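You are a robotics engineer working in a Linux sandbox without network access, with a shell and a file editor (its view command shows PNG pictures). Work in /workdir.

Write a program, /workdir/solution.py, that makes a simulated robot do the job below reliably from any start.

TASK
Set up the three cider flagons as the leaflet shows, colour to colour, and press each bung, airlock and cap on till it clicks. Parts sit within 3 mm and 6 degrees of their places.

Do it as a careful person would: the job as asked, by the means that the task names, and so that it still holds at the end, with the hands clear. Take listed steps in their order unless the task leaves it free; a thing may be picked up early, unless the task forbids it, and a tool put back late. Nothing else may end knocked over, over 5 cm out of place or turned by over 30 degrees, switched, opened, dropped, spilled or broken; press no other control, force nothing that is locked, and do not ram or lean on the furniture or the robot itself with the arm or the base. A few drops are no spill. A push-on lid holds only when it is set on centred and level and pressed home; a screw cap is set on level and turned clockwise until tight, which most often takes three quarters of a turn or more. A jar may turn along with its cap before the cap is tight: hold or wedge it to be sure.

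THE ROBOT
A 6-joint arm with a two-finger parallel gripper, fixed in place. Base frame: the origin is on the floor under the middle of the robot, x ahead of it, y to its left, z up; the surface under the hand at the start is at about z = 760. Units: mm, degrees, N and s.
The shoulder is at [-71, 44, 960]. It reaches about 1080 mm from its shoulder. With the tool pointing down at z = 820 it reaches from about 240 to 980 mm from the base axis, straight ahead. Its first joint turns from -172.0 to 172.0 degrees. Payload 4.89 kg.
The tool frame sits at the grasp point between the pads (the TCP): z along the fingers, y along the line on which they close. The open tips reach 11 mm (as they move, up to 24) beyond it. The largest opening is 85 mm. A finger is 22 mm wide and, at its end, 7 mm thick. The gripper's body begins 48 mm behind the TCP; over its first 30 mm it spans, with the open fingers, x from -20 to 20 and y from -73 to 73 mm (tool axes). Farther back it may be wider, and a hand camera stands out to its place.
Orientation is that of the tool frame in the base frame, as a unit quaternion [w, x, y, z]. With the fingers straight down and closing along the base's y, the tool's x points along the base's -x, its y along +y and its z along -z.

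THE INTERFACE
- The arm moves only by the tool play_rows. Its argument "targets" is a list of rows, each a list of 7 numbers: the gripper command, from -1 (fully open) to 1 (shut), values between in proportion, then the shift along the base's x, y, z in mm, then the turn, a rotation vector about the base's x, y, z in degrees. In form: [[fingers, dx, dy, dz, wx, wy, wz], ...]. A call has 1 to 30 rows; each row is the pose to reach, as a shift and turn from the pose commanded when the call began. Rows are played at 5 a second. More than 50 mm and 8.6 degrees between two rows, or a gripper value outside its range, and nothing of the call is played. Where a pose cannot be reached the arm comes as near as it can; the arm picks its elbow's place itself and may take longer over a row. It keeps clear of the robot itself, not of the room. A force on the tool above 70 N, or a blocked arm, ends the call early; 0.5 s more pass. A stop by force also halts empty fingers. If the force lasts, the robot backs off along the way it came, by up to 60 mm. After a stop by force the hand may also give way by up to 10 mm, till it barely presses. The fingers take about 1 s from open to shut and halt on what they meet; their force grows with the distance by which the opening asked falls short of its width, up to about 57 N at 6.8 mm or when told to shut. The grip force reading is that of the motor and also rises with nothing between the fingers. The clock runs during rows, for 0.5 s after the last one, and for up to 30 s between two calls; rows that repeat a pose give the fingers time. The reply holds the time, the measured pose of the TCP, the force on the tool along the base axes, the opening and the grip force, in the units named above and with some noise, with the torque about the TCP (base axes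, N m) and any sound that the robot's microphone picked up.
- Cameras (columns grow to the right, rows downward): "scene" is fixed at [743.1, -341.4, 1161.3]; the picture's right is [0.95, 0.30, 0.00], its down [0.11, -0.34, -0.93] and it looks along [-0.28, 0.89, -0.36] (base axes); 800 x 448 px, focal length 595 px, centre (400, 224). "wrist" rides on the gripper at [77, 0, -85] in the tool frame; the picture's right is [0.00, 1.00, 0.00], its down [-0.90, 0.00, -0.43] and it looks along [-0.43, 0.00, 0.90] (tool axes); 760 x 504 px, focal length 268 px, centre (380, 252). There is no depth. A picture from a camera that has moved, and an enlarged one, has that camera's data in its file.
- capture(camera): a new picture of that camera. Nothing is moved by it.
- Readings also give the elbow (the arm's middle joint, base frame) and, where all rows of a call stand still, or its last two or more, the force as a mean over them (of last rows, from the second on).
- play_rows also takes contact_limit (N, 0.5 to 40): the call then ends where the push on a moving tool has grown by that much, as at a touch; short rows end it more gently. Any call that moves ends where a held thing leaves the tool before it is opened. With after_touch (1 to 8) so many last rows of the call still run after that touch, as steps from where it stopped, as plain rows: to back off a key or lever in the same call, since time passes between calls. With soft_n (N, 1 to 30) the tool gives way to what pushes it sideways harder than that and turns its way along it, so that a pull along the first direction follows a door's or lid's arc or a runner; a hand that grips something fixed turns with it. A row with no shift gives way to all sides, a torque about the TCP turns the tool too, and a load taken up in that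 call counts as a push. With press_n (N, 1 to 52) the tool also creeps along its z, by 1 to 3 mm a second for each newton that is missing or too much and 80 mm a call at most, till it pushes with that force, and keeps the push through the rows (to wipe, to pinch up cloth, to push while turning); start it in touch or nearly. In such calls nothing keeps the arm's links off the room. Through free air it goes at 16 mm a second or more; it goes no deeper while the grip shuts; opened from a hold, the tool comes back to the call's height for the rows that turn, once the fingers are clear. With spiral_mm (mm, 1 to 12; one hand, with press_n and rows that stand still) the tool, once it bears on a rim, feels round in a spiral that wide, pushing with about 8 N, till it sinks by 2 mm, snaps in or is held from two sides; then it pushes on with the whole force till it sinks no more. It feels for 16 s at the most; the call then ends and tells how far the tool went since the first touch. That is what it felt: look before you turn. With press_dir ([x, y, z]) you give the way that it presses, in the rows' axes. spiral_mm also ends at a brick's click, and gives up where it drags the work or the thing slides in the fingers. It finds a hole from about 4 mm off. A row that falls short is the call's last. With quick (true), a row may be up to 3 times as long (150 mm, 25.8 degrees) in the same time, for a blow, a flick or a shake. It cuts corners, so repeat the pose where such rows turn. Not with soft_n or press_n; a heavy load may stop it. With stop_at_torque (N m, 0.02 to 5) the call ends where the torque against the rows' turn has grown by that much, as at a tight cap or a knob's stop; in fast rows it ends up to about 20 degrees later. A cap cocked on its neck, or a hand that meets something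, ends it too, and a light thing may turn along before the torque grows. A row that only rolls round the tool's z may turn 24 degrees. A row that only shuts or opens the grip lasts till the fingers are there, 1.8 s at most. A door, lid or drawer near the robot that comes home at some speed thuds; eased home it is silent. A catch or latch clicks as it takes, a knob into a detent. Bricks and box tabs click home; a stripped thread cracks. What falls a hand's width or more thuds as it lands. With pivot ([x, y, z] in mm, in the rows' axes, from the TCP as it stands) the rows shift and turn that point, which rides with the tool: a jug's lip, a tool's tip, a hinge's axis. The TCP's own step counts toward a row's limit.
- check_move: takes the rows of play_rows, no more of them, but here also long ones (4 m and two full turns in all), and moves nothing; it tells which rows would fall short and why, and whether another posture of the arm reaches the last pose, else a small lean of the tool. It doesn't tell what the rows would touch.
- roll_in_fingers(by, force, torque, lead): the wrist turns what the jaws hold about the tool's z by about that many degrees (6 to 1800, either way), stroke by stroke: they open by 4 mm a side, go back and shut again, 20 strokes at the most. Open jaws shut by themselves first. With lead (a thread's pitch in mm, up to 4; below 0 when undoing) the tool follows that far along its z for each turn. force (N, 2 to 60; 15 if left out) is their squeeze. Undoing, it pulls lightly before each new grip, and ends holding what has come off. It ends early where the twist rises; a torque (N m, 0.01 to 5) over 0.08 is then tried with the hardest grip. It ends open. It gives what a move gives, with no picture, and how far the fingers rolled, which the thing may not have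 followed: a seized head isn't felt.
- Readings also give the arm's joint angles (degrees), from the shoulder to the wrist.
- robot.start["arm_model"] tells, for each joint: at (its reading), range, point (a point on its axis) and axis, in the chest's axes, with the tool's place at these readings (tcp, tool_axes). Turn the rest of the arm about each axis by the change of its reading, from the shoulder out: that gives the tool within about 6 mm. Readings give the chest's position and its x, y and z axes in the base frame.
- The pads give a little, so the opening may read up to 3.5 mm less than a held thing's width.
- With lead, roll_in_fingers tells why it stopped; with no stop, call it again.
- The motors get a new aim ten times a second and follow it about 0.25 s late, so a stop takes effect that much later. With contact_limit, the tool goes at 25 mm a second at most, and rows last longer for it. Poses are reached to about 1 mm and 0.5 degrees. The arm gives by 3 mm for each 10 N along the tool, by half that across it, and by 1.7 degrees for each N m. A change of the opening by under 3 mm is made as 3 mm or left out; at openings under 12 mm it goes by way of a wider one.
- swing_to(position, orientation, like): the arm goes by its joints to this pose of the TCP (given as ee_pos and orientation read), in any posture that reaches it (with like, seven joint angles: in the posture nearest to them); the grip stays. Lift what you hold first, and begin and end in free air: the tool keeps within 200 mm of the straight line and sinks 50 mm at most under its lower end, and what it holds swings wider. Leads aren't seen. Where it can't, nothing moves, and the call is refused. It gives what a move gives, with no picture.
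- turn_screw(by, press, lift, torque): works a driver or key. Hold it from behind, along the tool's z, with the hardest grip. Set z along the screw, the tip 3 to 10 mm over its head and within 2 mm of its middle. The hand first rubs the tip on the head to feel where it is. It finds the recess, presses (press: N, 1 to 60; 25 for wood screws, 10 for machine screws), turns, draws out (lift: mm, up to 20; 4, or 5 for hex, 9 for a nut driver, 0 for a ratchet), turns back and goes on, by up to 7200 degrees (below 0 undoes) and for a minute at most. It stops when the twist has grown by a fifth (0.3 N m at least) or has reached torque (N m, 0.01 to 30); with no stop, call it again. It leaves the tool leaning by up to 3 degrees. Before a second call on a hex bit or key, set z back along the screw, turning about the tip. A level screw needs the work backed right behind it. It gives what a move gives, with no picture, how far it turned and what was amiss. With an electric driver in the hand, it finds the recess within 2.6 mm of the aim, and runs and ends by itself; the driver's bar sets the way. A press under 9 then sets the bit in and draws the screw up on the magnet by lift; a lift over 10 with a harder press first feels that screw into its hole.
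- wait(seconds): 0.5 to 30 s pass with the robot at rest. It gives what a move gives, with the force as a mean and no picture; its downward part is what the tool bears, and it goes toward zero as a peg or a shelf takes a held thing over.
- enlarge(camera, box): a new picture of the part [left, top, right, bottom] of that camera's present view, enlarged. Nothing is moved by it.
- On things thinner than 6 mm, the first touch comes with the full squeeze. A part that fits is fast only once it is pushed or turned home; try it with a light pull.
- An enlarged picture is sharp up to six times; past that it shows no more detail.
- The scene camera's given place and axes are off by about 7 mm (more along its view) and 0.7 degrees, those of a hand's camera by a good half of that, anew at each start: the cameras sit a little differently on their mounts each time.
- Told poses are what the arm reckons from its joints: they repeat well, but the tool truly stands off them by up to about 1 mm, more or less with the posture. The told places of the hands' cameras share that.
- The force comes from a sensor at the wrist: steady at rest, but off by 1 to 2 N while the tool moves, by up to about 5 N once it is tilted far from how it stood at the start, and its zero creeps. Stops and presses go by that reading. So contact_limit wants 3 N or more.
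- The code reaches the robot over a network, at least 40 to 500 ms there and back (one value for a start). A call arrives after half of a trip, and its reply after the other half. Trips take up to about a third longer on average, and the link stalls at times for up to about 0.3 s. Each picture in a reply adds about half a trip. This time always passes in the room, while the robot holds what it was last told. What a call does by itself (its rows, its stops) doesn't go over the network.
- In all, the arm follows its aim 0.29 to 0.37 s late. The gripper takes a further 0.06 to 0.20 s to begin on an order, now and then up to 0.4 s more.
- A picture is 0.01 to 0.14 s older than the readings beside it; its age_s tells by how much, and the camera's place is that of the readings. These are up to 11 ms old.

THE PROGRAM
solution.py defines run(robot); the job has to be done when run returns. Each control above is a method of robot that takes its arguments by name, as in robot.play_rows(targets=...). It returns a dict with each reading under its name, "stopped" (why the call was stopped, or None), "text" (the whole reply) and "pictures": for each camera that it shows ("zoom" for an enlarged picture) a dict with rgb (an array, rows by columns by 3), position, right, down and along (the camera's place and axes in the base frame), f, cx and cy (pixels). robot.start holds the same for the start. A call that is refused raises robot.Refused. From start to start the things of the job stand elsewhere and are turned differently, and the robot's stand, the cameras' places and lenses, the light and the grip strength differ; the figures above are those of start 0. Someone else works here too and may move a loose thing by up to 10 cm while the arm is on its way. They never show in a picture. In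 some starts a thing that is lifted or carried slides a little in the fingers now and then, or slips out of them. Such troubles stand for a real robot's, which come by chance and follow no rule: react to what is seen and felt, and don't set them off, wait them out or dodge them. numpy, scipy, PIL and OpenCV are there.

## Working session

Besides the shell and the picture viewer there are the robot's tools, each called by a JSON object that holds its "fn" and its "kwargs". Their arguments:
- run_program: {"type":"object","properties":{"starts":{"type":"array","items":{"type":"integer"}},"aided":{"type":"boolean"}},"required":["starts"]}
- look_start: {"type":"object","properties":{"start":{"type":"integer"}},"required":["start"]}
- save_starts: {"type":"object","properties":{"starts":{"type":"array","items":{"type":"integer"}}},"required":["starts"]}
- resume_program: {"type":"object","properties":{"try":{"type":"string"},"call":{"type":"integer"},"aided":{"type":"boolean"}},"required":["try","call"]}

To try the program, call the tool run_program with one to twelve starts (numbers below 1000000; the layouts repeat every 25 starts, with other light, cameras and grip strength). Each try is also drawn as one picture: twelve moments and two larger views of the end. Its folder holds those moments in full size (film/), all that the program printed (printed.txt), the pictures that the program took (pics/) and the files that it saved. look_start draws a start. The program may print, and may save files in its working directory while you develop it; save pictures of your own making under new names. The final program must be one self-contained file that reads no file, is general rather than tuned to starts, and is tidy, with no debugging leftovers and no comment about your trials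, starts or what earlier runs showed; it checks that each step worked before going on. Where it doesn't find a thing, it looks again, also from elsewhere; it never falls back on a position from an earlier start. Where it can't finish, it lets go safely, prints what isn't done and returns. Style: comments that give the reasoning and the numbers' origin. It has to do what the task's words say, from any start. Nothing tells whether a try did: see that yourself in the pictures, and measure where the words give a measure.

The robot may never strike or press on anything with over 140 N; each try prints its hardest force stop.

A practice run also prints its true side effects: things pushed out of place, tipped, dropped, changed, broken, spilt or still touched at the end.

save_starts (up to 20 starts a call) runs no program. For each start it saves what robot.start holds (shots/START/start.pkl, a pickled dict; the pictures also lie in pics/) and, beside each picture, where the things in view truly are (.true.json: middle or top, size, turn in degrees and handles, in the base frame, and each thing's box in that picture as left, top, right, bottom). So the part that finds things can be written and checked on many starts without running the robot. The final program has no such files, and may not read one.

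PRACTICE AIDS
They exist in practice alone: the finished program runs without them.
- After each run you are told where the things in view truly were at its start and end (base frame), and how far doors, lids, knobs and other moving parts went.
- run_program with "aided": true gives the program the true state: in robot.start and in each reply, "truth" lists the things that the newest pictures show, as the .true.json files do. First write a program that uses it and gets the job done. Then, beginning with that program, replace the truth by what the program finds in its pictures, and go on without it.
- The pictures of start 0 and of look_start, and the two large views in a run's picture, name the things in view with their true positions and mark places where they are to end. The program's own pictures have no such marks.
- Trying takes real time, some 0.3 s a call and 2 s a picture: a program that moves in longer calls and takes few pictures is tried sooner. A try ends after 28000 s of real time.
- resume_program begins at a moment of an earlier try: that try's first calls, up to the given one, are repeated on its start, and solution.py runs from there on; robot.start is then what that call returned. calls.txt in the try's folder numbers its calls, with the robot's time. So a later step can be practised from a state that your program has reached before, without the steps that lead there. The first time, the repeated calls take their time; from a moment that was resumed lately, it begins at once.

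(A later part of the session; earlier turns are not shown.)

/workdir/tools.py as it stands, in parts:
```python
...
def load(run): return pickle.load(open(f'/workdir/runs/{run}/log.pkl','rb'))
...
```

View /workdir/v/a.png

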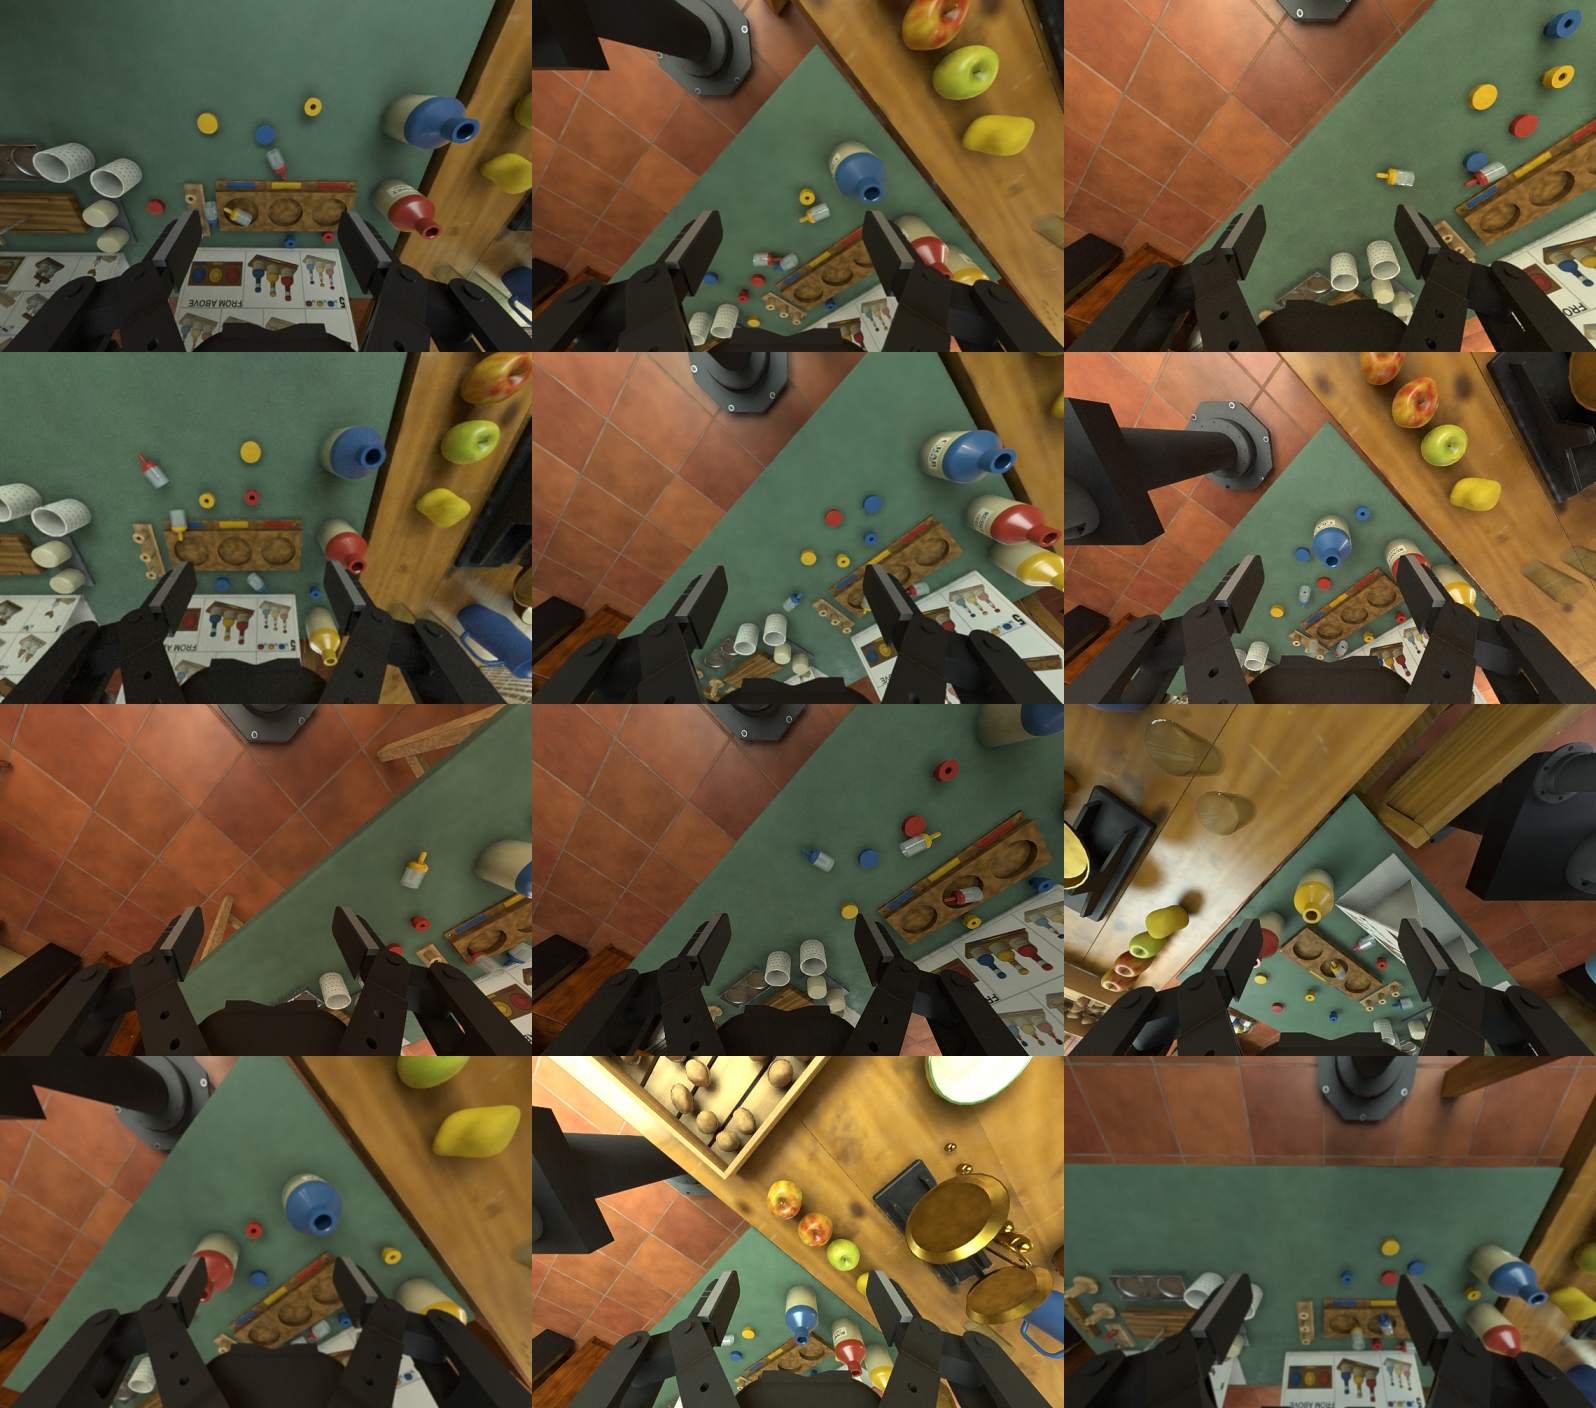

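```bash
cd /workdir; grep -m1 -o "stopped in row.*" runs/006_start0/printed.txt; cat > src/a_base.py <<'E'
import cv2
import numpy as np
from scipy import ndimage
from scipy.optimize import least_squares
from scipy.spatial.transform import Rotation

# ------------------------------------------------------------------------------------------
# Small geometry. Lengths are mm, angles degrees, forces N. A pose is a pair (point, axes).
# ------------------------------------------------------------------------------------------

UP = np.array([0.0, 0.0, 1.0])


class Trouble(Exception):
    """A step did not work; the message says what was seen or felt."""


def unit(v):
    return np.asarray(v, float) / np.linalg.norm(v)


def turn(rotvec):
    return Rotation.from_rotvec(np.asarray(rotvec, float), degrees=True).as_matrix()


def rotvec(matrix):
    return Rotation.from_matrix(matrix).as_rotvec(degrees=True)


def heading(degrees):
    return np.array([np.cos(np.radians(degrees)), np.sin(np.radians(degrees)), 0.0])


def heading_of(v):
    return np.degrees(np.arctan2(v[1], v[0]))


def wrap(degrees):
    return (degrees + 180.0) % 360.0 - 180.0


def angle_between(a, b):
    return np.degrees(np.arctan2(np.linalg.norm(np.cross(a, b)), np.dot(a, b)))


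def axes_about(axis):
    """Right-handed axes (as columns) whose third is the given direction."""
    first = unit(np.cross(axis, UP if abs(axis[2]) < 0.9 else [0.0, 1.0, 0.0]))
    return np.column_stack([first, np.cross(axis, first), axis])


def shortest_turn(a, b):
    """The least rotation that takes direction a to direction b."""
    normal = np.cross(a, b)
    if np.linalg.norm(normal) < 1e-9:
        normal = axes_about(a)[:, 0]
    return turn(unit(normal) * angle_between(a, b))


def tool_down(yaw, lean=0.0):
    """Tool axes with the fingers down and the camera looking toward the heading `yaw`.
    A positive lean tips the hand toward that heading, which raises the camera."""
    return turn(UP * yaw) @ np.diag([-1.0, 1.0, -1.0]) @ turn([0.0, lean, 0.0])


def between(a, b, share):
    """The pose that share of the straight way from pose a to pose b."""
    return a[0] + share * (b[0] - a[0]), turn(share * rotvec(b[1] @ a[1].T)) @ a[1]


def shifted(pose, by):
    return pose[0] + by, pose[1]


def compose(outer, inner):
    return outer[0] + outer[1] @ inner[0], outer[1] @ inner[1]


def inverse(pose):
    return -pose[1].T @ pose[0], pose[1].T


# ------------------------------------------------------------------------------------------
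# The arm
# ------------------------------------------------------------------------------------------

FULL_GAP = 85.0


def tip_reach(gap):
    """How far the fingertips stand out beyond the TCP: each finger swings on a 57 mm link,
    which gives the 11 mm (open) to 24 mm (nearly shut) of the gripper's description."""
    return 24.4 - 57.0 + np.sqrt(57.0 ** 2 - (gap / 2 - 5.4) ** 2)


class Kinematics:
    """Closed-form kinematics from robot.start["arm_model"], for planning only. All motion stays
    in the posture of the start (elbow up, wrist not flipped), so no singular pose is crossed."""

    def __init__(self, start):
        model = start["arm_model"]
        real = [0, 1, 3, 4, 5, 6]                      # the model's third joint is a dummy
        points = np.array(model["point"])[real] + start["chest position"]
        side = np.array(model["axis"][1])
        in_plane = points - np.outer((points - points[0]) @ side, side)
        self.base = points[0]
        self.upper = np.linalg.norm(in_plane[2] - in_plane[1])
        self.fore = np.linalg.norm(in_plane[3] - in_plane[2])
        self.side_shoulder, self.side_fore, _, self.side_wrist = (points[1:5] - points[0]) @ side
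        along, out = np.array(model["axis"][6]), -np.array(model["axis"][5])
        self.wrist = (points[5] - points[4]) @ out
        self.hand = (np.add(model["tcp"], start["chest position"]) - points[4]) @ along
        self.limits = np.array(model["range"])[real]
        # Stay 4 degrees inside the stops, 12 short of the stretched elbow and 18 from the
        # wrist's singular poses: near these, small steps of the tool need large ones of the joints.
        self.limits += [4.0, -4.0]
        self.limits[2, 0] = max(self.limits[2, 0], 12.0)
        self.limits[4] = [18.0, 162.0]

    def joints(self, pose, slack=0.0):
        """The six joint angles for a tool pose, or None where it is out of reach."""
        point, axes = pose
        along = axes[:, 2]
        centre = point - self.hand * along - self.base
        radius = np.hypot(centre[0], centre[1])
        if radius < self.side_wrist + 60:
            return None
        q1 = wrap(heading_of(centre) - np.degrees(np.arcsin(self.side_wrist / radius)))
        ahead = heading(q1)
        side = np.array([-ahead[1], ahead[0], 0.0])
        out = np.cross(along, side)
        q5 = np.degrees(np.arctan2(np.linalg.norm(out), along @ side))
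        out /= np.linalg.norm(out) + 1e-12
        wrist = centre - self.wrist * out
        r, z = wrist @ ahead, wrist[2]
        cosine = (r * r + z * z - self.upper ** 2 - self.fore ** 2) / (2 * self.upper * self.fore)
        if abs(cosine) > 1:
            return None
        bend = np.arccos(cosine)
        q2 = np.degrees(np.arctan2(r, z) - np.arctan2(self.fore * np.sin(bend),
                                                      self.upper + self.fore * cosine))
        q3 = np.degrees(bend)
        q4 = q2 + q3 + np.degrees(np.arctan2(out[2], out @ ahead))
        q6 = np.degrees(np.arctan2(axes[:, 0] @ np.cross(out, along), -axes[:, 0] @ out))
        q = np.array([q1, q2, q3, q4, q5, q6])
        inside = np.all(q >= self.limits[:, 0] - slack) and np.all(q <= self.limits[:, 1] + slack)
        return q if inside else None

    def _chain(self, q):
        s, c = np.sin(np.radians(q)), np.cos(np.radians(q))
        ahead, side = np.array([c[0], s[0], 0.0]), np.array([-s[0], c[0], 0.0])
        fore, rise = np.radians(q[1] + q[2]), np.radians(q[3] - q[1] - q[2])
        elbow = self.base + self.upper * (s[1] * ahead + c[1] * UP)
        wrist = elbow + self.fore * (np.sin(fore) * ahead + np.cos(fore) * UP)
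        out = np.cos(rise) * ahead + np.sin(rise) * UP
        along = c[4] * side - s[4] * np.cross(out, side)
        centre = wrist + self.side_wrist * side + self.wrist * out
        x = -c[5] * out + s[5] * np.cross(out, along)
        pose = centre + self.hand * along, np.column_stack([x, np.cross(along, x), along])
        return pose, side, elbow, wrist, out, centre

    def pose(self, q):
        return self._chain(q)[0]

    def balls(self, q):
        """The arm behind the gripper as balls (centres, radii), after the housings' outlines."""
        pose, side, elbow, wrist, out, centre = self._chain(q)
        along, bend = pose[1][:, 2], wrist + self.side_wrist * side
        links = [(self.base + self.side_shoulder * side, elbow + self.side_shoulder * side, 62, 7),
                 (elbow - 10 * side, elbow + (self.side_shoulder + 25) * side, 68, 4),
                 (elbow + self.side_fore * side, wrist + self.side_fore * side, 48, 10),
                 (wrist - 25 * side, bend, 50, 5),
                 (bend - 30 * out, centre, 50, 5),
                 (centre - 30 * along, centre + 80 * along, 48, 5)]
        centres = np.vstack([np.linspace(a, b, n) for a, b, _, n in links])
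        return centres, np.concatenate([np.full(n, float(r)) for _, _, r, n in links])


class Arm:
    """Absolute moves on top of play_rows, which counts from the pose last commanded."""

    def __init__(self, robot):
        self.robot = robot
        self.kinematics = Kinematics(robot.start)
        self.reading = robot.start
        self.aim = self.pose
        self.opening = FULL_GAP
        self.heard = []

    @property
    def pose(self):
        w, x, y, z = self.reading["orientation"]
        return np.array(self.reading["ee_pos"], float), Rotation.from_quat([x, y, z, w]).as_matrix()

    @property
    def gap(self):
        return self.reading["finger_gap"]

    @property
    def force(self):
        return np.array(self.reading.get("mean force") or self.reading["force"], float)

    def _take(self, reading):
        self.reading = reading
        self.heard += [line[6:].strip() for line in reading["text"].splitlines()
                       if line.startswith("heard:")]

    def follow(self, poses, step=45.0, rest=0, **options):
        """Goes straight from pose to pose, `step` mm and 8 degrees a row at most, and stands
        still for `rest` rows. Returns why it was stopped, or None."""
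        rows, last = [], self.aim
        for pose in poses:
            count = int(np.ceil(max(np.linalg.norm(pose[0] - last[0]) / step,
                                    np.linalg.norm(rotvec(pose[1] @ last[1].T)) / 8.0, 1e-6)))
            rows += [between(last, pose, (i + 1) / count) for i in range(count)]
            last = pose
        rows += [last] * rest
        fingers = float(np.clip(1 - 2 * self.opening / FULL_GAP, -1, 1))
        while rows:
            # 20 rows keep a call's turn under 180 degrees; the still rows stay with the last call.
            count = 20 if len(rows) > 20 + rest else len(rows)
            part, rows = rows[:count], rows[count:]
            targets = [[fingers, *(p - self.aim[0]).tolist(), *rotvec(r @ self.aim[1].T).tolist()]
                       for p, r in part]
            self._take(self.robot.play_rows(targets=targets, **options))
            if self.reading["stopped"]:
                self.aim = self.pose                   # a stop makes the pose reached the aim
                return self.reading["stopped"]
            self.aim = part[-1]
        return None

    def rest(self, rows=3):
        return self.follow([], rest=rows)

    def open_to(self, opening):
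        self.opening = float(np.clip(opening, 0, FULL_GAP))
        self.rest(3)
E
cat > src/e4.py <<'E'
import pickle
def run(robot):
    arm=Arm(robot); K=arm.kinematics; log=[]; truth={}
    def pic(cam,tag=''):
        r=robot.capture(camera=cam); p=dict(r['pictures'][cam]); p['rgb']=np.array(p['rgb'])
        p.update(tcp=arm.pose[0],R=arm.pose[1],gap=arm.gap,tag=tag,cam=cam); log.append(p)
        for t in r['truth']: truth[(t['name'],tuple(t['centre']))]=t
    def swing(pose):
        a,b=K.joints(arm.aim,9),K.joints(pose); n=int(np.abs(a-b).max()/6)+1
        ps=[K.pose(a+(b-a)*i/n) for i in range(1,n)]
        ps=[(np.array([p[0],p[1],max(p[2],1075)]),R) for p,R in ps]
        s=arm.follow(ps+[pose],rest=2)
        if s: print('STOP',s)
        return np.abs(K.joints(arm.pose,9)-np.array(arm.reading['joint angles'])[[0,1,3,4,5,6]]).max()
    def view(target,yaw,offs,tag):
        best=None
        for dy in (0,15,-15,30,-30):
          for back in (0,60,120,180,240):
            for h in (470,440):
                c=target+offs+UP*h; c=c-back*unit([c[0]-60,c[1],0])
                R=tool_down(yaw+dy); s=R@[-np.sin(.16),0,np.cos(.16)]
                R=shortest_turn(s,unit(target-c))@R; p=c-R@[76.5,0,-85]
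                if K.joints((p,R)) is not None and p[2]>1075:
                    cost=abs(dy)+back/3+(470-h)/3
                    if best is None or cost<best[0]: best=(cost,(p,R))
        if best: e=swing(best[1]); pic('wrist',tag); return round(best[0]),round(e,1)
    pic('scene','start'); arm.follow([(np.array([*arm.aim[0][:2],1120.]),arm.aim[1])])
    c=np.mean([t['centre'] for t in truth.values() if t['name'] in('bung','dust cap','airlock')],0); c[2]=740
    out=[view(c,heading_of(c-[60,0,0]),-70*unit([c[0]-60,c[1],0]),'first')]
    st=[t for t in truth.values() if t['name']=='airlock stand']
    if not st: print('no stand'); return
    yaw=st[0]['yaw']; u=heading(yaw); w=heading(yaw+90); o=np.array(st[0]['centre'])-219*u+11*w; o[2]=740
    for tx,ty,y,ox,oy in ((0,-80,90,0,-130),(-130,-90,180,140,20),(150,-70,0,-140,20),(0,-110,-90,0,150)):
        out.append(view(o+tx*u+ty*w,yaw+y,ox*u+oy*w,'survey'))
    pic('scene','end'); print(out)
    pickle.dump(log,open('log.pkl','wb')); pickle.dump(list(truth.values()),open('truth.pkl','wb'))
E
cat src/a_base.py src/e4.py > solution.py; python3 - <<'E'
import pickle,sys
sys.path.insert(0,'src')
from a_base import *
for i in (0,17,5):
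    s=pickle.load(open(f'shots/{i}/start.pkl','rb')); K=Kinematics(s); print({k:np.round(v,1) for k,v in K.__dict__.items() if k!='limits'})
K=Kinematics(pickle.load(open(f'shots/0/start.pkl','rb')))
p=(np.array([465.1,220.8,897.4]),tool_down(152.1,45)); q=K.joints(p); print(q, K.pose(q)[0], np.abs(K.pose(q)[1]-p[1]).max())
E
```

```text
stopped in row 1: the force on the tool changed by as much as was asked; the commanded pose now lies on the row's line, as far along as the tool got ["stopped in row 1: the force on the tool changed by as much as was asked; the commanded pose now lies on the row's line, as far along as the tool got"]
{'base': array([6.0e+01, 1.0e-01, 9.6e+02]), 'upper': np.float64(425.0), 'fore': np.float64(392.0), 'side_shoulder': np.float64(138.0), 'side_fore': np.float64(7.0), 'side_wrist': np.float64(134.0), 'wrist': np.float64(100.0), 'hand': np.float64(242.1)}
{'base': array([6.0e+01, 1.0e-01, 9.6e+02]), 'upper': np.float64(425.0), 'fore': np.float64(392.0), 'side_shoulder': np.float64(138.0), 'side_fore': np.float64(7.0), 'side_wrist': np.float64(134.0), 'wrist': np.float64(100.1), 'hand': np.float64(242.0)}
{'base': array([6.000e+01, 1.000e-01, 9.601e+02]), 'upper': np.float64(425.0), 'fore': np.float64(392.0), 'side_shoulder': np.float64(138.0), 'side_fore': np.float64(7.0), 'side_wrist': np.float64(134.1), 'wrist': np.float64(100.0), 'hand': np.float64(242.1)}
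[  29.93126165   14.37489216  138.89733661  181.30371318  126.76643606
 -131.65311094] [465.1 220.8 897.4] 2.220446049250313e-16
```

{"fn": "run_program", "kwargs": {"starts": [0,1,2,3,4,5,6,7,8,9,10,11], "aided": true}}

```text
start 0: the program ran to its end; ended at 25 s after 14 calls; force stops 0; side effects: none; picture: runs/008_start0/film.png
truly, at the start (base frame, mm): stoneware flagon middle [369.0, 611.0, 807.0], turned -30.0 degrees; stoneware flagon middle [467.0, 716.0, 807.0], turned -61.0 degrees; stoneware flagon middle [387.0, 336.0, 807.0], turned 125.0 degrees; bung middle [563.0, 225.0, 753.0], turned -35.0 degrees; airlock middle [482.0, 212.0, 756.0], turned -30.0 degrees; dust cap middle [496.0, 302.0, 746.0], turned 50.0 degrees; bung middle [554.0, 659.0, 753.0], turned -140.0 degrees; airlock middle [538.0, 443.0, 782.0], turned -22.0 degrees; dust cap middle [643.0, 195.0, 746.0], turned -136.0 degrees; bung middle [619.0, 617.0, 753.0], turned -109.0 degrees; airlock middle [599.0, 583.0, 756.0], turned 46.0 degrees; dust cap middle [413.0, 472.0, 746.0], turned -5.0 degrees; apple middle [98.0, 623.0, 791.0], turned -145.0 degrees; apple middle [35.0, 559.0, 792.0], turned 130.0 degrees; quince middle [187.0, 704.0, 801.0], turned 44.0 degrees; right balance pan middle [-18.0, 760.0, 877.0], turned to 0.0 degrees (shut -10.0, open 10.0)
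truly, at the end (base frame, mm): stoneware flagon middle [369.0, 611.0, 807.0], turned -30.0 degrees; stoneware flagon middle [467.0, 716.0, 807.0], turned -61.0 degrees; stoneware flagon middle [387.0, 336.0, 807.0], turned 125.0 degrees; bung middle [563.0, 225.0, 753.0], turned -35.0 degrees; airlock middle [482.0, 212.0, 756.0], turned -30.0 degrees; dust cap middle [496.0, 302.0, 746.0], turned 50.0 degrees; bung middle [554.0, 659.0, 753.0], turned -140.0 degrees; airlock middle [538.0, 443.0, 782.0], turned -22.0 degrees; dust cap middle [643.0, 195.0, 746.0], turned -136.0 degrees; bung middle [619.0, 617.0, 753.0], turned -109.0 degrees; airlock middle [599.0, 583.0, 756.0], turned 46.0 degrees; dust cap middle [413.0, 472.0, 746.0], turned -5.0 degrees; cider flagons leaflet middle [797.0, 634.0, 873.0], turned -45.0 degrees; airlock stand middle [745.0, 342.0, 755.0], turned -45.0 degrees
truly, parts that move: right balance pan turns from -10 (shut) to 10 (open) degrees: 0 at the start, 0 to 0 on the way, 0 at the end
[(0, np.float64(0.1)), (0, np.float64(0.1)), (0, np.float64(0.1)), (0, np.float64(0.1)), (0, np.float64(0.2))]

start 1: the program ran to its end; ended at 32 s after 16 calls; force stops 0; side effects: none; picture: runs/008_start1/film.png
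truly, at the start (base frame, mm): stoneware flagon middle [613.0, 686.0, 807.0], turned -80.0 degrees; stoneware flagon middle [817.0, 671.0, 807.0], turned -69.0 degrees; stoneware flagon middle [432.0, 661.0, 807.0], turned -129.0 degrees; bung middle [732.0, 550.0, 753.0], turned 52.0 degrees; airlock middle [535.0, 415.0, 756.0], turned -68.0 degrees; dust cap middle [652.0, 113.0, 746.0], turned -93.0 degrees; bung middle [412.0, 473.0, 753.0], turned 85.0 degrees; airlock middle [663.0, 316.0, 762.0], turned 148.0 degrees; dust cap middle [447.0, 269.0, 746.0], turned -94.0 degrees; bung middle [756.0, 454.0, 753.0], turned -10.0 degrees; airlock middle [673.0, 253.0, 756.0], turned 95.0 degrees; dust cap middle [468.0, 384.0, 746.0], turned -98.0 degrees; airlock stand middle [668.0, 215.0, 755.0], turned -90.0 degrees; cheese mould middle [558.0, 68.0, 771.0], turned -90.0 degrees
truly, at the end (base frame, mm): stoneware flagon middle [613.0, 686.0, 807.0], turned -80.0 degrees; stoneware flagon middle [817.0, 671.0, 807.0], turned -69.0 degrees; stoneware flagon middle [432.0, 661.0, 807.0], turned -129.0 degrees; bung middle [732.0, 550.0, 753.0], turned 52.0 degrees; airlock middle [535.0, 415.0, 756.0], turned -68.0 degrees; dust cap middle [652.0, 113.0, 746.0], turned -93.0 degrees; bung middle [412.0, 473.0, 753.0], turned 85.0 degrees; airlock middle [663.0, 316.0, 762.0], turned 148.0 degrees; dust cap middle [447.0, 269.0, 746.0], turned -94.0 degrees; bung middle [756.0, 454.0, 753.0], turned -10.0 degrees; airlock middle [673.0, 253.0, 756.0], turned 95.0 degrees; dust cap middle [468.0, 384.0, 746.0], turned -98.0 degrees; cider flagons leaflet middle [890.0, 383.0, 873.0], turned -90.0 degrees; airlock stand middle [668.0, 215.0, 755.0], turned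 -90.0 degrees
[(0, np.float64(0.1)), (0, np.float64(0.1)), (0, np.float64(0.2)), (0, np.float64(0.1)), (0, np.float64(0.1))]

start 2: the program ran to its end; ended at 24 s after 14 calls; force stops 0; side effects: none; picture: runs/008_start2/film.png
truly, at the start (base frame, mm): stoneware flagon middle [524.0, 639.0, 807.0], turned 62.0 degrees; stoneware flagon middle [713.0, 808.0, 807.0], turned -156.0 degrees; stoneware flagon middle [475.0, 449.0, 807.0], turned -102.0 degrees; bung middle [667.0, 454.0, 753.0], turned 77.0 degrees; airlock middle [707.0, 591.0, 764.0], turned 128.0 degrees; dust cap middle [739.0, 161.0, 746.0], turned -77.0 degrees; bung middle [414.0, 519.0, 753.0], turned -53.0 degrees; airlock middle [828.0, 624.0, 756.0], turned 121.0 degrees; dust cap middle [648.0, 374.0, 746.0], turned -24.0 degrees; bung middle [703.0, 289.0, 753.0], turned 137.0 degrees; airlock middle [826.0, 331.0, 757.0], turned -134.0 degrees; dust cap middle [622.0, 501.0, 746.0], turned -163.0 degrees
truly, at the end (base frame, mm): stoneware flagon middle [524.0, 639.0, 807.0], turned 62.0 degrees; stoneware flagon middle [713.0, 808.0, 807.0], turned -156.0 degrees; stoneware flagon middle [475.0, 449.0, 807.0], turned -102.0 degrees; bung middle [667.0, 454.0, 753.0], turned 77.0 degrees; airlock middle [707.0, 591.0, 764.0], turned 128.0 degrees; dust cap middle [739.0, 161.0, 746.0], turned -77.0 degrees; bung middle [414.0, 519.0, 753.0], turned -53.0 degrees; airlock middle [828.0, 624.0, 756.0], turned 121.0 degrees; dust cap middle [648.0, 374.0, 746.0], turned -24.0 degrees; bung middle [703.0, 289.0, 753.0], turned 137.0 degrees; airlock middle [826.0, 331.0, 757.0], turned -134.0 degrees; dust cap middle [622.0, 501.0, 746.0], turned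 -163.0 degrees; cider flagons leaflet middle [973.0, 670.0, 873.0], turned -45.0 degrees; airlock stand middle [921.0, 377.0, 755.0], turned -45.0 degrees
[(0, np.float64(0.1)), (0, np.float64(0.1)), (15, np.float64(0.2)), (20, np.float64(0.1)), (20, np.float64(0.4))]

start 3: the program ran to its end; ended at 25 s after 14 calls; force stops 0; side effects: none; picture: runs/008_start3/film.png
truly, at the start (base frame, mm): stoneware flagon middle [502.0, 720.0, 807.0], turned -4.0 degrees; stoneware flagon middle [594.0, 844.0, 807.0], turned -130.0 degrees; stoneware flagon middle [324.0, 557.0, 807.0], turned -1.0 degrees; bung middle [745.0, 295.0, 753.0], turned -57.0 degrees; airlock middle [592.0, 376.0, 756.0], turned -177.0 degrees; dust cap middle [689.0, 340.0, 746.0], turned -11.0 degrees; bung middle [400.0, 473.0, 753.0], turned -47.0 degrees; airlock middle [451.0, 489.0, 756.0], turned -151.0 degrees; dust cap middle [894.0, 309.0, 746.0], turned -173.0 degrees; bung middle [782.0, 552.0, 753.0], turned 7.0 degrees; airlock middle [613.0, 417.0, 756.0], turned -142.0 degrees; dust cap middle [680.0, 206.0, 746.0], turned -178.0 degrees; apple middle [105.0, 630.0, 792.0], turned 130.0 degrees; apple middle [169.0, 694.0, 791.0], turned -145.0 degrees; quince middle [258.0, 774.0, 801.0], turned 44.0 degrees
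truly, at the end (base frame, mm): stoneware flagon middle [502.0, 720.0, 807.0], turned -4.0 degrees; stoneware flagon middle [594.0, 844.0, 807.0], turned -130.0 degrees; stoneware flagon middle [324.0, 557.0, 807.0], turned -1.0 degrees; bung middle [745.0, 295.0, 753.0], turned -57.0 degrees; airlock middle [592.0, 376.0, 756.0], turned -177.0 degrees; dust cap middle [689.0, 340.0, 746.0], turned -11.0 degrees; bung middle [400.0, 473.0, 753.0], turned -47.0 degrees; airlock middle [451.0, 489.0, 756.0], turned -151.0 degrees; dust cap middle [894.0, 309.0, 746.0], turned -173.0 degrees; bung middle [782.0, 552.0, 753.0], turned 7.0 degrees; airlock middle [613.0, 417.0, 756.0], turned -142.0 degrees; dust cap middle [680.0, 206.0, 746.0], turned -178.0 degrees; airlock stand middle [815.0, 413.0, 755.0], turned -45.0 degrees
[(0, np.float64(0.1)), (0, np.float64(0.1)), (0, np.float64(0.1)), (0, np.float64(0.6)), (20, np.float64(0.1))]

start 4: the program ran to its end; ended at 22 s after 14 calls; force stops 0; side effects: none; picture: runs/008_start4/film.png
truly, at the start (base frame, mm): stoneware flagon middle [473.0, 612.0, 807.0], turned 13.0 degrees; stoneware flagon middle [575.0, 745.0, 807.0], turned 122.0 degrees; stoneware flagon middle [338.0, 369.0, 807.0], turned -20.0 degrees; bung middle [680.0, 264.0, 753.0], turned 126.0 degrees; airlock middle [901.0, 339.0, 756.0], turned 70.0 degrees; dust cap middle [469.0, 319.0, 746.0], turned -93.0 degrees; bung middle [723.0, 569.0, 753.0], turned -164.0 degrees; airlock middle [569.0, 349.0, 756.0], turned -120.0 degrees; dust cap middle [711.0, 184.0, 746.0], turned 177.0 degrees; bung middle [466.0, 482.0, 753.0], turned -148.0 degrees; airlock middle [598.0, 174.0, 756.0], turned 16.0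 degrees; dust cap middle [808.0, 490.0, 746.0], turned 146.0 degrees
truly, at the end (base frame, mm): stoneware flagon middle [473.0, 612.0, 807.0], turned 13.0 degrees; stoneware flagon middle [575.0, 745.0, 807.0], turned 122.0 degrees; stoneware flagon middle [338.0, 369.0, 807.0], turned -20.0 degrees; bung middle [680.0, 264.0, 753.0], turned 126.0 degrees; airlock middle [901.0, 339.0, 756.0], turned 70.0 degrees; dust cap middle [469.0, 319.0, 746.0], turned -93.0 degrees; bung middle [723.0, 569.0, 753.0], turned -164.0 degrees; airlock middle [569.0, 349.0, 756.0], turned -120.0 degrees; dust cap middle [711.0, 184.0, 746.0], turned 177.0 degrees; bung middle [466.0, 482.0, 753.0], turned -148.0 degrees; airlock middle [598.0, 174.0, 756.0], turned 16.0 degrees; dust cap middle [808.0, 490.0, 746.0], turned 146.0 degrees; cider flagons leaflet middle [867.0, 634.0, 873.0], turned -45.0 degrees; airlock stand middle [815.0, 342.0, 755.0], turned -45.0 degrees
[(0, np.float64(0.1)), (0, np.float64(0.1)), (0, np.float64(0.1)), (0, np.float64(0.0)), (0, np.float64(0.2))]

start 5: the program ran to its end; ended at 6 s after 4 calls; force stops 0; side effects: none; picture: runs/008_start5/film.png
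truly, at the start (base frame, mm): stoneware flagon middle [508.0, 696.0, 807.0], turned -36.0 degrees; stoneware flagon middle [661.0, 695.0, 807.0], turned 137.0 degrees; stoneware flagon middle [474.0, 566.0, 807.0], turned 138.0 degrees; bung middle [356.0, 574.0, 753.0], turned -132.0 degrees; airlock middle [661.0, 376.0, 756.0], turned -147.0 degrees; dust cap middle [561.0, 423.0, 746.0], turned 40.0 degrees; bung middle [482.0, 432.0, 753.0], turned 87.0 degrees; airlock middle [660.0, 196.0, 756.0], turned -98.0 degrees; dust cap middle [512.0, 330.0, 746.0], turned -171.0 degrees; bung middle [415.0, 404.0, 753.0], turned 113.0 degrees; airlock middle [986.0, 379.0, 756.0], turned -164.0 degrees; dust cap middle [631.0, 358.0, 746.0], turned -108.0 degrees; cheese mould middle [877.0, 196.0, 771.0], turned -45.0 degrees; cheese mould middle [919.0, 104.0, 771.0], turned -45.0 degrees
truly, at the end (base frame, mm): stoneware flagon middle [508.0, 696.0, 807.0], turned -36.0 degrees; stoneware flagon middle [661.0, 695.0, 807.0], turned 137.0 degrees; stoneware flagon middle [474.0, 566.0, 807.0], turned 138.0 degrees; bung middle [356.0, 574.0, 753.0], turned -132.0 degrees; airlock middle [661.0, 376.0, 756.0], turned -147.0 degrees; dust cap middle [561.0, 423.0, 746.0], turned 40.0 degrees; bung middle [482.0, 432.0, 753.0], turned 87.0 degrees; airlock middle [660.0, 196.0, 756.0], turned -98.0 degrees; dust cap middle [512.0, 330.0, 746.0], turned -171.0 degrees; bung middle [415.0, 404.0, 753.0], turned 113.0 degrees; airlock middle [986.0, 379.0, 756.0], turned -164.0 degrees; dust cap middle [631.0, 358.0, 746.0], turned -108.0 degrees
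no stand

start 6: the program ran to its end; ended at 24 s after 14 calls; force stops 0; side effects: none; picture: runs/008_start6/film.png
truly, at the start (base frame, mm): stoneware flagon middle [475.0, 668.0, 807.0], turned 94.0 degrees; stoneware flagon middle [644.0, 816.0, 807.0], turned 80.0 degrees; stoneware flagon middle [329.0, 485.0, 807.0], turned 92.0 degrees; bung middle [712.0, 588.0, 753.0], turned -12.0 degrees; airlock middle [857.0, 273.0, 756.0], turned 52.0 degrees; dust cap middle [549.0, 331.0, 746.0], turned -26.0 degrees; bung middle [584.0, 227.0, 753.0], turned -55.0 degrees; airlock middle [631.0, 492.0, 763.0], turned -64.0 degrees; dust cap middle [678.0, 276.0, 746.0], turned -130.0 degrees; bung middle [467.0, 417.0, 753.0], turned 56.0 degrees; airlock middle [837.0, 446.0, 756.0], turned 35.0 degrees; dust cap middle [675.0, 127.0, 746.0], turned 79.0 degrees; cheese mould middle [841.0, 160.0, 771.0], turned -45.0 degrees; airlock stand middle [815.0, 342.0, 755.0], turned -45.0 degrees; cheese mould middle [884.0, 68.0, 771.0], turned -45.0 degrees; curd middle [964.0, 176.0, 769.0], turned -45.0 degrees
truly, at the end (base frame, mm): stoneware flagon middle [475.0, 668.0, 807.0], turned 94.0 degrees; stoneware flagon middle [644.0, 816.0, 807.0], turned 80.0 degrees; stoneware flagon middle [329.0, 485.0, 807.0], turned 92.0 degrees; bung middle [712.0, 588.0, 753.0], turned -12.0 degrees; airlock middle [857.0, 273.0, 756.0], turned 52.0 degrees; dust cap middle [549.0, 331.0, 746.0], turned -26.0 degrees; bung middle [584.0, 227.0, 753.0], turned -55.0 degrees; airlock middle [631.0, 492.0, 763.0], turned -64.0 degrees; dust cap middle [678.0, 276.0, 746.0], turned -130.0 degrees; bung middle [467.0, 417.0, 753.0],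 turned 56.0 degrees; airlock middle [837.0, 446.0, 756.0], turned 35.0 degrees; dust cap middle [675.0, 127.0, 746.0], turned 79.0 degrees; cider flagons leaflet middle [867.0, 634.0, 873.0], turned -45.0 degrees; airlock stand middle [815.0, 342.0, 755.0], turned -45.0 degrees
[(0, np.float64(0.1)), (0, np.float64(0.1)), (0, np.float64(0.1)), (0, np.float64(0.1)), (0, np.float64(0.1))]

start 7: the program ran to its end; ended at 23 s after 14 calls; force stops 0; side effects: none; picture: runs/008_start7/film.png
truly, at the start (base frame, mm): stoneware flagon middle [718.0, 182.0, 807.0], turned 169.0 degrees; stoneware flagon middle [1014.0, 175.0, 807.0], turned 140.0 degrees; stoneware flagon middle [526.0, 163.0, 807.0], turned 129.0 degrees; bung middle [618.0, -17.0, 753.0], turned -111.0 degrees; airlock middle [560.0, -223.0, 756.0], turned -151.0 degrees; dust cap middle [872.0, -202.0, 746.0], turned -12.0 degrees; bung middle [624.0, -116.0, 753.0], turned 83.0 degrees; airlock middle [683.0, -187.0, 764.0], turned -178.0 degrees; dust cap middle [527.0, -18.0, 746.0], turned -31.0 degrees; bung middle [898.0, 151.0, 753.0], turned 68.0 degrees; airlock middle [870.0, -6.0, 756.0], turned 39.0 degrees; dust cap middle [873.0, -110.0, 746.0], turned -8.0 degrees
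truly, at the end (base frame, mm): stoneware flagon middle [718.0, 182.0, 807.0], turned 169.0 degrees; stoneware flagon middle [1014.0, 175.0, 807.0], turned 140.0 degrees; stoneware flagon middle [526.0, 163.0, 807.0], turned 129.0 degrees; bung middle [618.0, -17.0, 753.0], turned -111.0 degrees; airlock middle [560.0, -223.0, 756.0], turned -151.0 degrees; dust cap middle [872.0, -202.0, 746.0], turned -12.0 degrees; bung middle [624.0, -116.0, 753.0], turned 83.0 degrees; airlock middle [683.0, -187.0, 764.0], turned -178.0 degrees; dust cap middle [527.0, -18.0, 746.0], turned -31.0 degrees; bung middle [898.0, 151.0, 753.0], turned 68.0 degrees; airlock middle [870.0, -6.0, 756.0], turned 39.0 degrees; dust cap middle [873.0, -110.0, 746.0], turned -8.0 degrees; cider flagons leaflet middle [1013.0, -113.0, 873.0], turned -90.0 degrees; airlock stand middle [768.0, -285.0, 755.0], turned -90.0 degrees
[(0, np.float64(0.1)), (0, np.float64(0.0)), (0, np.float64(0.1)), (0, np.float64(0.1)), (0, np.float64(0.1))]

start 8: the program ran to its end; ended at 25 s after 14 calls; force stops 0; side effects: none; picture: runs/008_start8/film.png
truly, at the start (base frame, mm): stoneware flagon middle [536.0, 752.0, 807.0], turned -3.0 degrees; stoneware flagon middle [631.0, 879.0, 807.0], turned 55.0 degrees; stoneware flagon middle [355.0, 536.0, 807.0], turned -50.0 degrees; bung middle [745.0, 228.0, 753.0], turned -133.0 degrees; airlock middle [723.0, 374.0, 756.0], turned 87.0 degrees; dust cap middle [888.0, 371.0, 746.0], turned -59.0 degrees; bung middle [613.0, 496.0, 753.0], turned -133.0 degrees; airlock middle [804.0, 636.0, 756.0], turned -128.0 degrees; dust cap middle [518.0, 301.0, 746.0], turned 80.0 degrees; bung middle [451.0, 598.0, 753.0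], turned -148.0 degrees; airlock middle [982.0, 438.0, 756.0], turned -115.0 degrees; dust cap middle [615.0, 377.0, 746.0], turned 99.0 degrees; apple middle [77.0, 602.0, 793.0], turned -153.0 degrees
truly, at the end (base frame, mm): stoneware flagon middle [536.0, 752.0, 807.0], turned -3.0 degrees; stoneware flagon middle [631.0, 879.0, 807.0], turned 55.0 degrees; stoneware flagon middle [355.0, 536.0, 807.0], turned -50.0 degrees; bung middle [745.0, 228.0, 753.0], turned -133.0 degrees; airlock middle [723.0, 374.0, 756.0], turned 87.0 degrees; dust cap middle [888.0, 371.0, 746.0], turned -59.0 degrees; bung middle [613.0, 496.0, 753.0], turned -133.0 degrees; airlock middle [804.0, 636.0, 756.0], turned -128.0 degrees; dust cap middle [518.0, 301.0, 746.0], turned 80.0 degrees; bung middle [451.0, 598.0, 753.0], turned -148.0 degrees; airlock middle [982.0, 438.0, 756.0], turned -115.0 degrees; dust cap middle [615.0, 377.0, 746.0], turned 99.0 degrees; airlock stand middle [851.0, 448.0, 755.0], turned -45.0 degrees; cider flagons leaflet middle [903.0, 740.0, 873.0], turned -45.0 degrees
[(0, np.float64(0.1)), (0, np.float64(0.1)), (15, np.float64(0.1)), (20, np.float64(0.1)), (20, np.float64(0.1))]

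start 9: the program ran to its end; ended at 22 s after 14 calls; force stops 0; side effects: none; picture: runs/008_start9/film.png
truly, at the start (base frame, mm): stoneware flagon middle [509.0, 701.0, 807.0], turned 10.0 degrees; stoneware flagon middle [619.0, 810.0, 807.0], turned 140.0 degrees; stoneware flagon middle [382.0, 561.0, 807.0], turned -8.0 degrees; bung middle [804.0, 541.0, 753.0], turned 174.0 degrees; airlock middle [736.0, 588.0, 760.0], turned 25.0 degrees; dust cap middle [520.0, 351.0, 746.0], turned 66.0 degrees; bung middle [634.0, 381.0, 753.0], turned 31.0 degrees; airlock middle [785.0, 466.0, 763.0], turned 174.0 degrees; dust cap middle [632.0, 293.0, 746.0], turned 94.0 degrees; bung middle [569.0, 442.0, 753.0], turned -68.0 degrees; airlock middle [772.0, 255.0, 756.0], turned 141.0 degrees; dust cap middle [487.0, 437.0, 746.0], turned 158.0 degrees
truly, at the end (base frame, mm): stoneware flagon middle [509.0, 701.0, 807.0], turned 10.0 degrees; stoneware flagon middle [619.0, 810.0, 807.0], turned 140.0 degrees; stoneware flagon middle [382.0, 561.0, 807.0], turned -8.0 degrees; bung middle [804.0, 541.0, 753.0], turned 174.0 degrees; airlock middle [736.0, 588.0, 760.0], turned 25.0 degrees; dust cap middle [520.0, 351.0, 746.0], turned 66.0 degrees; bung middle [634.0, 381.0, 753.0], turned 31.0 degrees; airlock middle [785.0, 466.0, 763.0], turned 174.0 degrees; dust cap middle [632.0, 293.0, 746.0], turned 94.0 degrees; bung middle [569.0, 442.0, 753.0], turned -68.0 degrees; airlock middle [772.0, 255.0, 756.0], turned 141.0 degrees; dust cap middle [487.0, 437.0, 746.0], turned 158.0 degrees; cider flagons leaflet middle [893.0, 662.0, 873.0], turned -48.0 degrees; airlock stand middle [851.0, 377.0, 755.0], turned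 -45.0 degrees
[(0, np.float64(0.1)), (0, np.float64(0.1)), (0, np.float64(0.1)), (0, np.float64(0.1)), (20, np.float64(0.2))]

start 10: the program ran to its end; ended at 25 s after 14 calls; force stops 0; side effects: none; picture: runs/008_start10/film.png
truly, at the start (base frame, mm): stoneware flagon middle [491.0, 675.0, 807.0], turned -34.0 degrees; stoneware flagon middle [604.0, 771.0, 807.0], turned -116.0 degrees; stoneware flagon middle [399.0, 581.0, 807.0], turned 106.0 degrees; bung middle [618.0, 370.0, 753.0], turned 170.0 degrees; airlock middle [555.0, 296.0, 756.0], turned 115.0 degrees; dust cap middle [843.0, 520.0, 746.0], turned -56.0 degrees; bung middle [774.0, 588.0, 753.0], turned -99.0 degrees; airlock middle [922.0, 320.0, 756.0], turned 169.0 degrees; dust cap middle [687.0, 325.0, 746.0], turned 159.0 degrees; bung middle [444.0, 453.0, 753.0], turned -104.0 degrees; airlock middle [762.0, 455.0, 762.0], turned 48.0 degrees; dust cap middle [785.0, 262.0, 746.0], turned -16.0 degrees
truly, at the end (base frame, mm): stoneware flagon middle [491.0, 675.0, 807.0], turned -34.0 degrees; stoneware flagon middle [604.0, 771.0, 807.0], turned -116.0 degrees; stoneware flagon middle [399.0, 581.0, 807.0], turned 106.0 degrees; bung middle [618.0, 370.0, 753.0], turned 170.0 degrees; airlock middle [555.0, 296.0, 756.0], turned 115.0 degrees; dust cap middle [843.0, 520.0, 746.0], turned -56.0 degrees; bung middle [774.0, 588.0, 753.0], turned -99.0 degrees; airlock middle [922.0, 320.0, 756.0], turned 169.0 degrees; dust cap middle [687.0, 325.0, 746.0], turned 159.0 degrees; bung middle [444.0, 453.0, 753.0], turned -104.0 degrees; airlock middle [762.0, 455.0, 762.0], turned 48.0 degrees; dust cap middle [785.0, 262.0, 746.0],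 turned -16.0 degrees; airlock stand middle [851.0, 377.0, 755.0], turned -45.0 degrees; cider flagons leaflet middle [903.0, 669.0, 873.0], turned -45.0 degrees
[(0, np.float64(0.1)), (0, np.float64(0.1)), (0, np.float64(0.0)), (0, np.float64(0.3)), (20, np.float64(0.1))]

start 11: the program ran to its end; ended at 29 s after 14 calls; force stops 0; side effects: none; picture: runs/008_start11/film.png
truly, at the start (base frame, mm): stoneware flagon middle [217.0, 743.0, 807.0], turned -36.0 degrees; stoneware flagon middle [299.0, 871.0, 807.0], turned 32.0 degrees; stoneware flagon middle [153.0, 562.0, 807.0], turned -58.0 degrees; bung middle [452.0, 778.0, 753.0], turned 132.0 degrees; airlock middle [626.0, 592.0, 756.0], turned -22.0 degrees; dust cap middle [323.0, 540.0, 746.0], turned -130.0 degrees; bung middle [547.0, 686.0, 753.0], turned 72.0 degrees; airlock middle [553.0, 502.0, 775.0], turned 126.0 degrees; dust cap middle [438.0, 389.0, 746.0], turned -133.0 degrees; bung middle [100.0, 633.0, 753.0], turned 30.0 degrees; airlock middle [372.0, 479.0, 756.0], turned -10.0 degrees; dust cap middle [223.0, 484.0, 746.0], turned 110.0 degrees; apple middle [-106.0, 700.0, 792.0], turned 130.0 degrees; apple middle [-171.0, 638.0, 793.0], turned -153.0 degrees; apple middle [-43.0, 765.0, 791.0], turned -145.0 degrees; quince middle [46.0, 845.0, 801.0], turned 44.0 degrees
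truly, at the end (base frame, mm): stoneware flagon middle [217.0, 743.0, 807.0], turned -36.0 degrees; stoneware flagon middle [299.0, 871.0, 807.0], turned 32.0 degrees; stoneware flagon middle [153.0, 562.0, 807.0], turned -58.0 degrees; bung middle [452.0, 778.0, 753.0], turned 132.0 degrees; airlock middle [626.0, 592.0, 756.0], turned -22.0 degrees; dust cap middle [323.0, 540.0, 746.0], turned -130.0 degrees; bung middle [547.0, 686.0, 753.0], turned 72.0 degrees; airlock middle [553.0, 502.0, 775.0], turned 126.0 degrees; dust cap middle [438.0, 389.0, 746.0], turned -133.0 degrees; bung middle [100.0, 633.0, 753.0], turned 30.0 degrees; airlock middle [372.0, 479.0, 756.0], turned -10.0 degrees; dust cap middle [223.0, 484.0, 746.0], turned 110.0 degrees; cider flagons leaflet middle [655.0, 775.0, 873.0], turned -45.0 degrees; airlock stand middle [603.0, 483.0, 755.0], turned -45.0 degrees
[(0, np.float64(0.0)), (0, np.float64(0.1)), (0, np.float64(0.1)), (0, np.float64(0.1)), (15, np.float64(0.1))]
```

```bash
cd /workdir; python3 - <<'E'
s=open('src/e4.py').read()
s=s.replace("""    if not st: print('no stand'); return
""","""    for dx,dy in ((120,0),(0,120),(0,-120),(-120,0)):
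        if st: break
        view(c+[dx,dy,0],heading_of(c-[60,0,0]),-70*unit([c[0]-60,c[1],0]),'extra'); st=[t for t in truth.values() if t['name']=='airlock stand']
""").replace("; print(out)","")
open('src/e4.py','w').write(s)
E
cat src/a_base.py src/e4.py > solution.py
```

```text
(no output)
```

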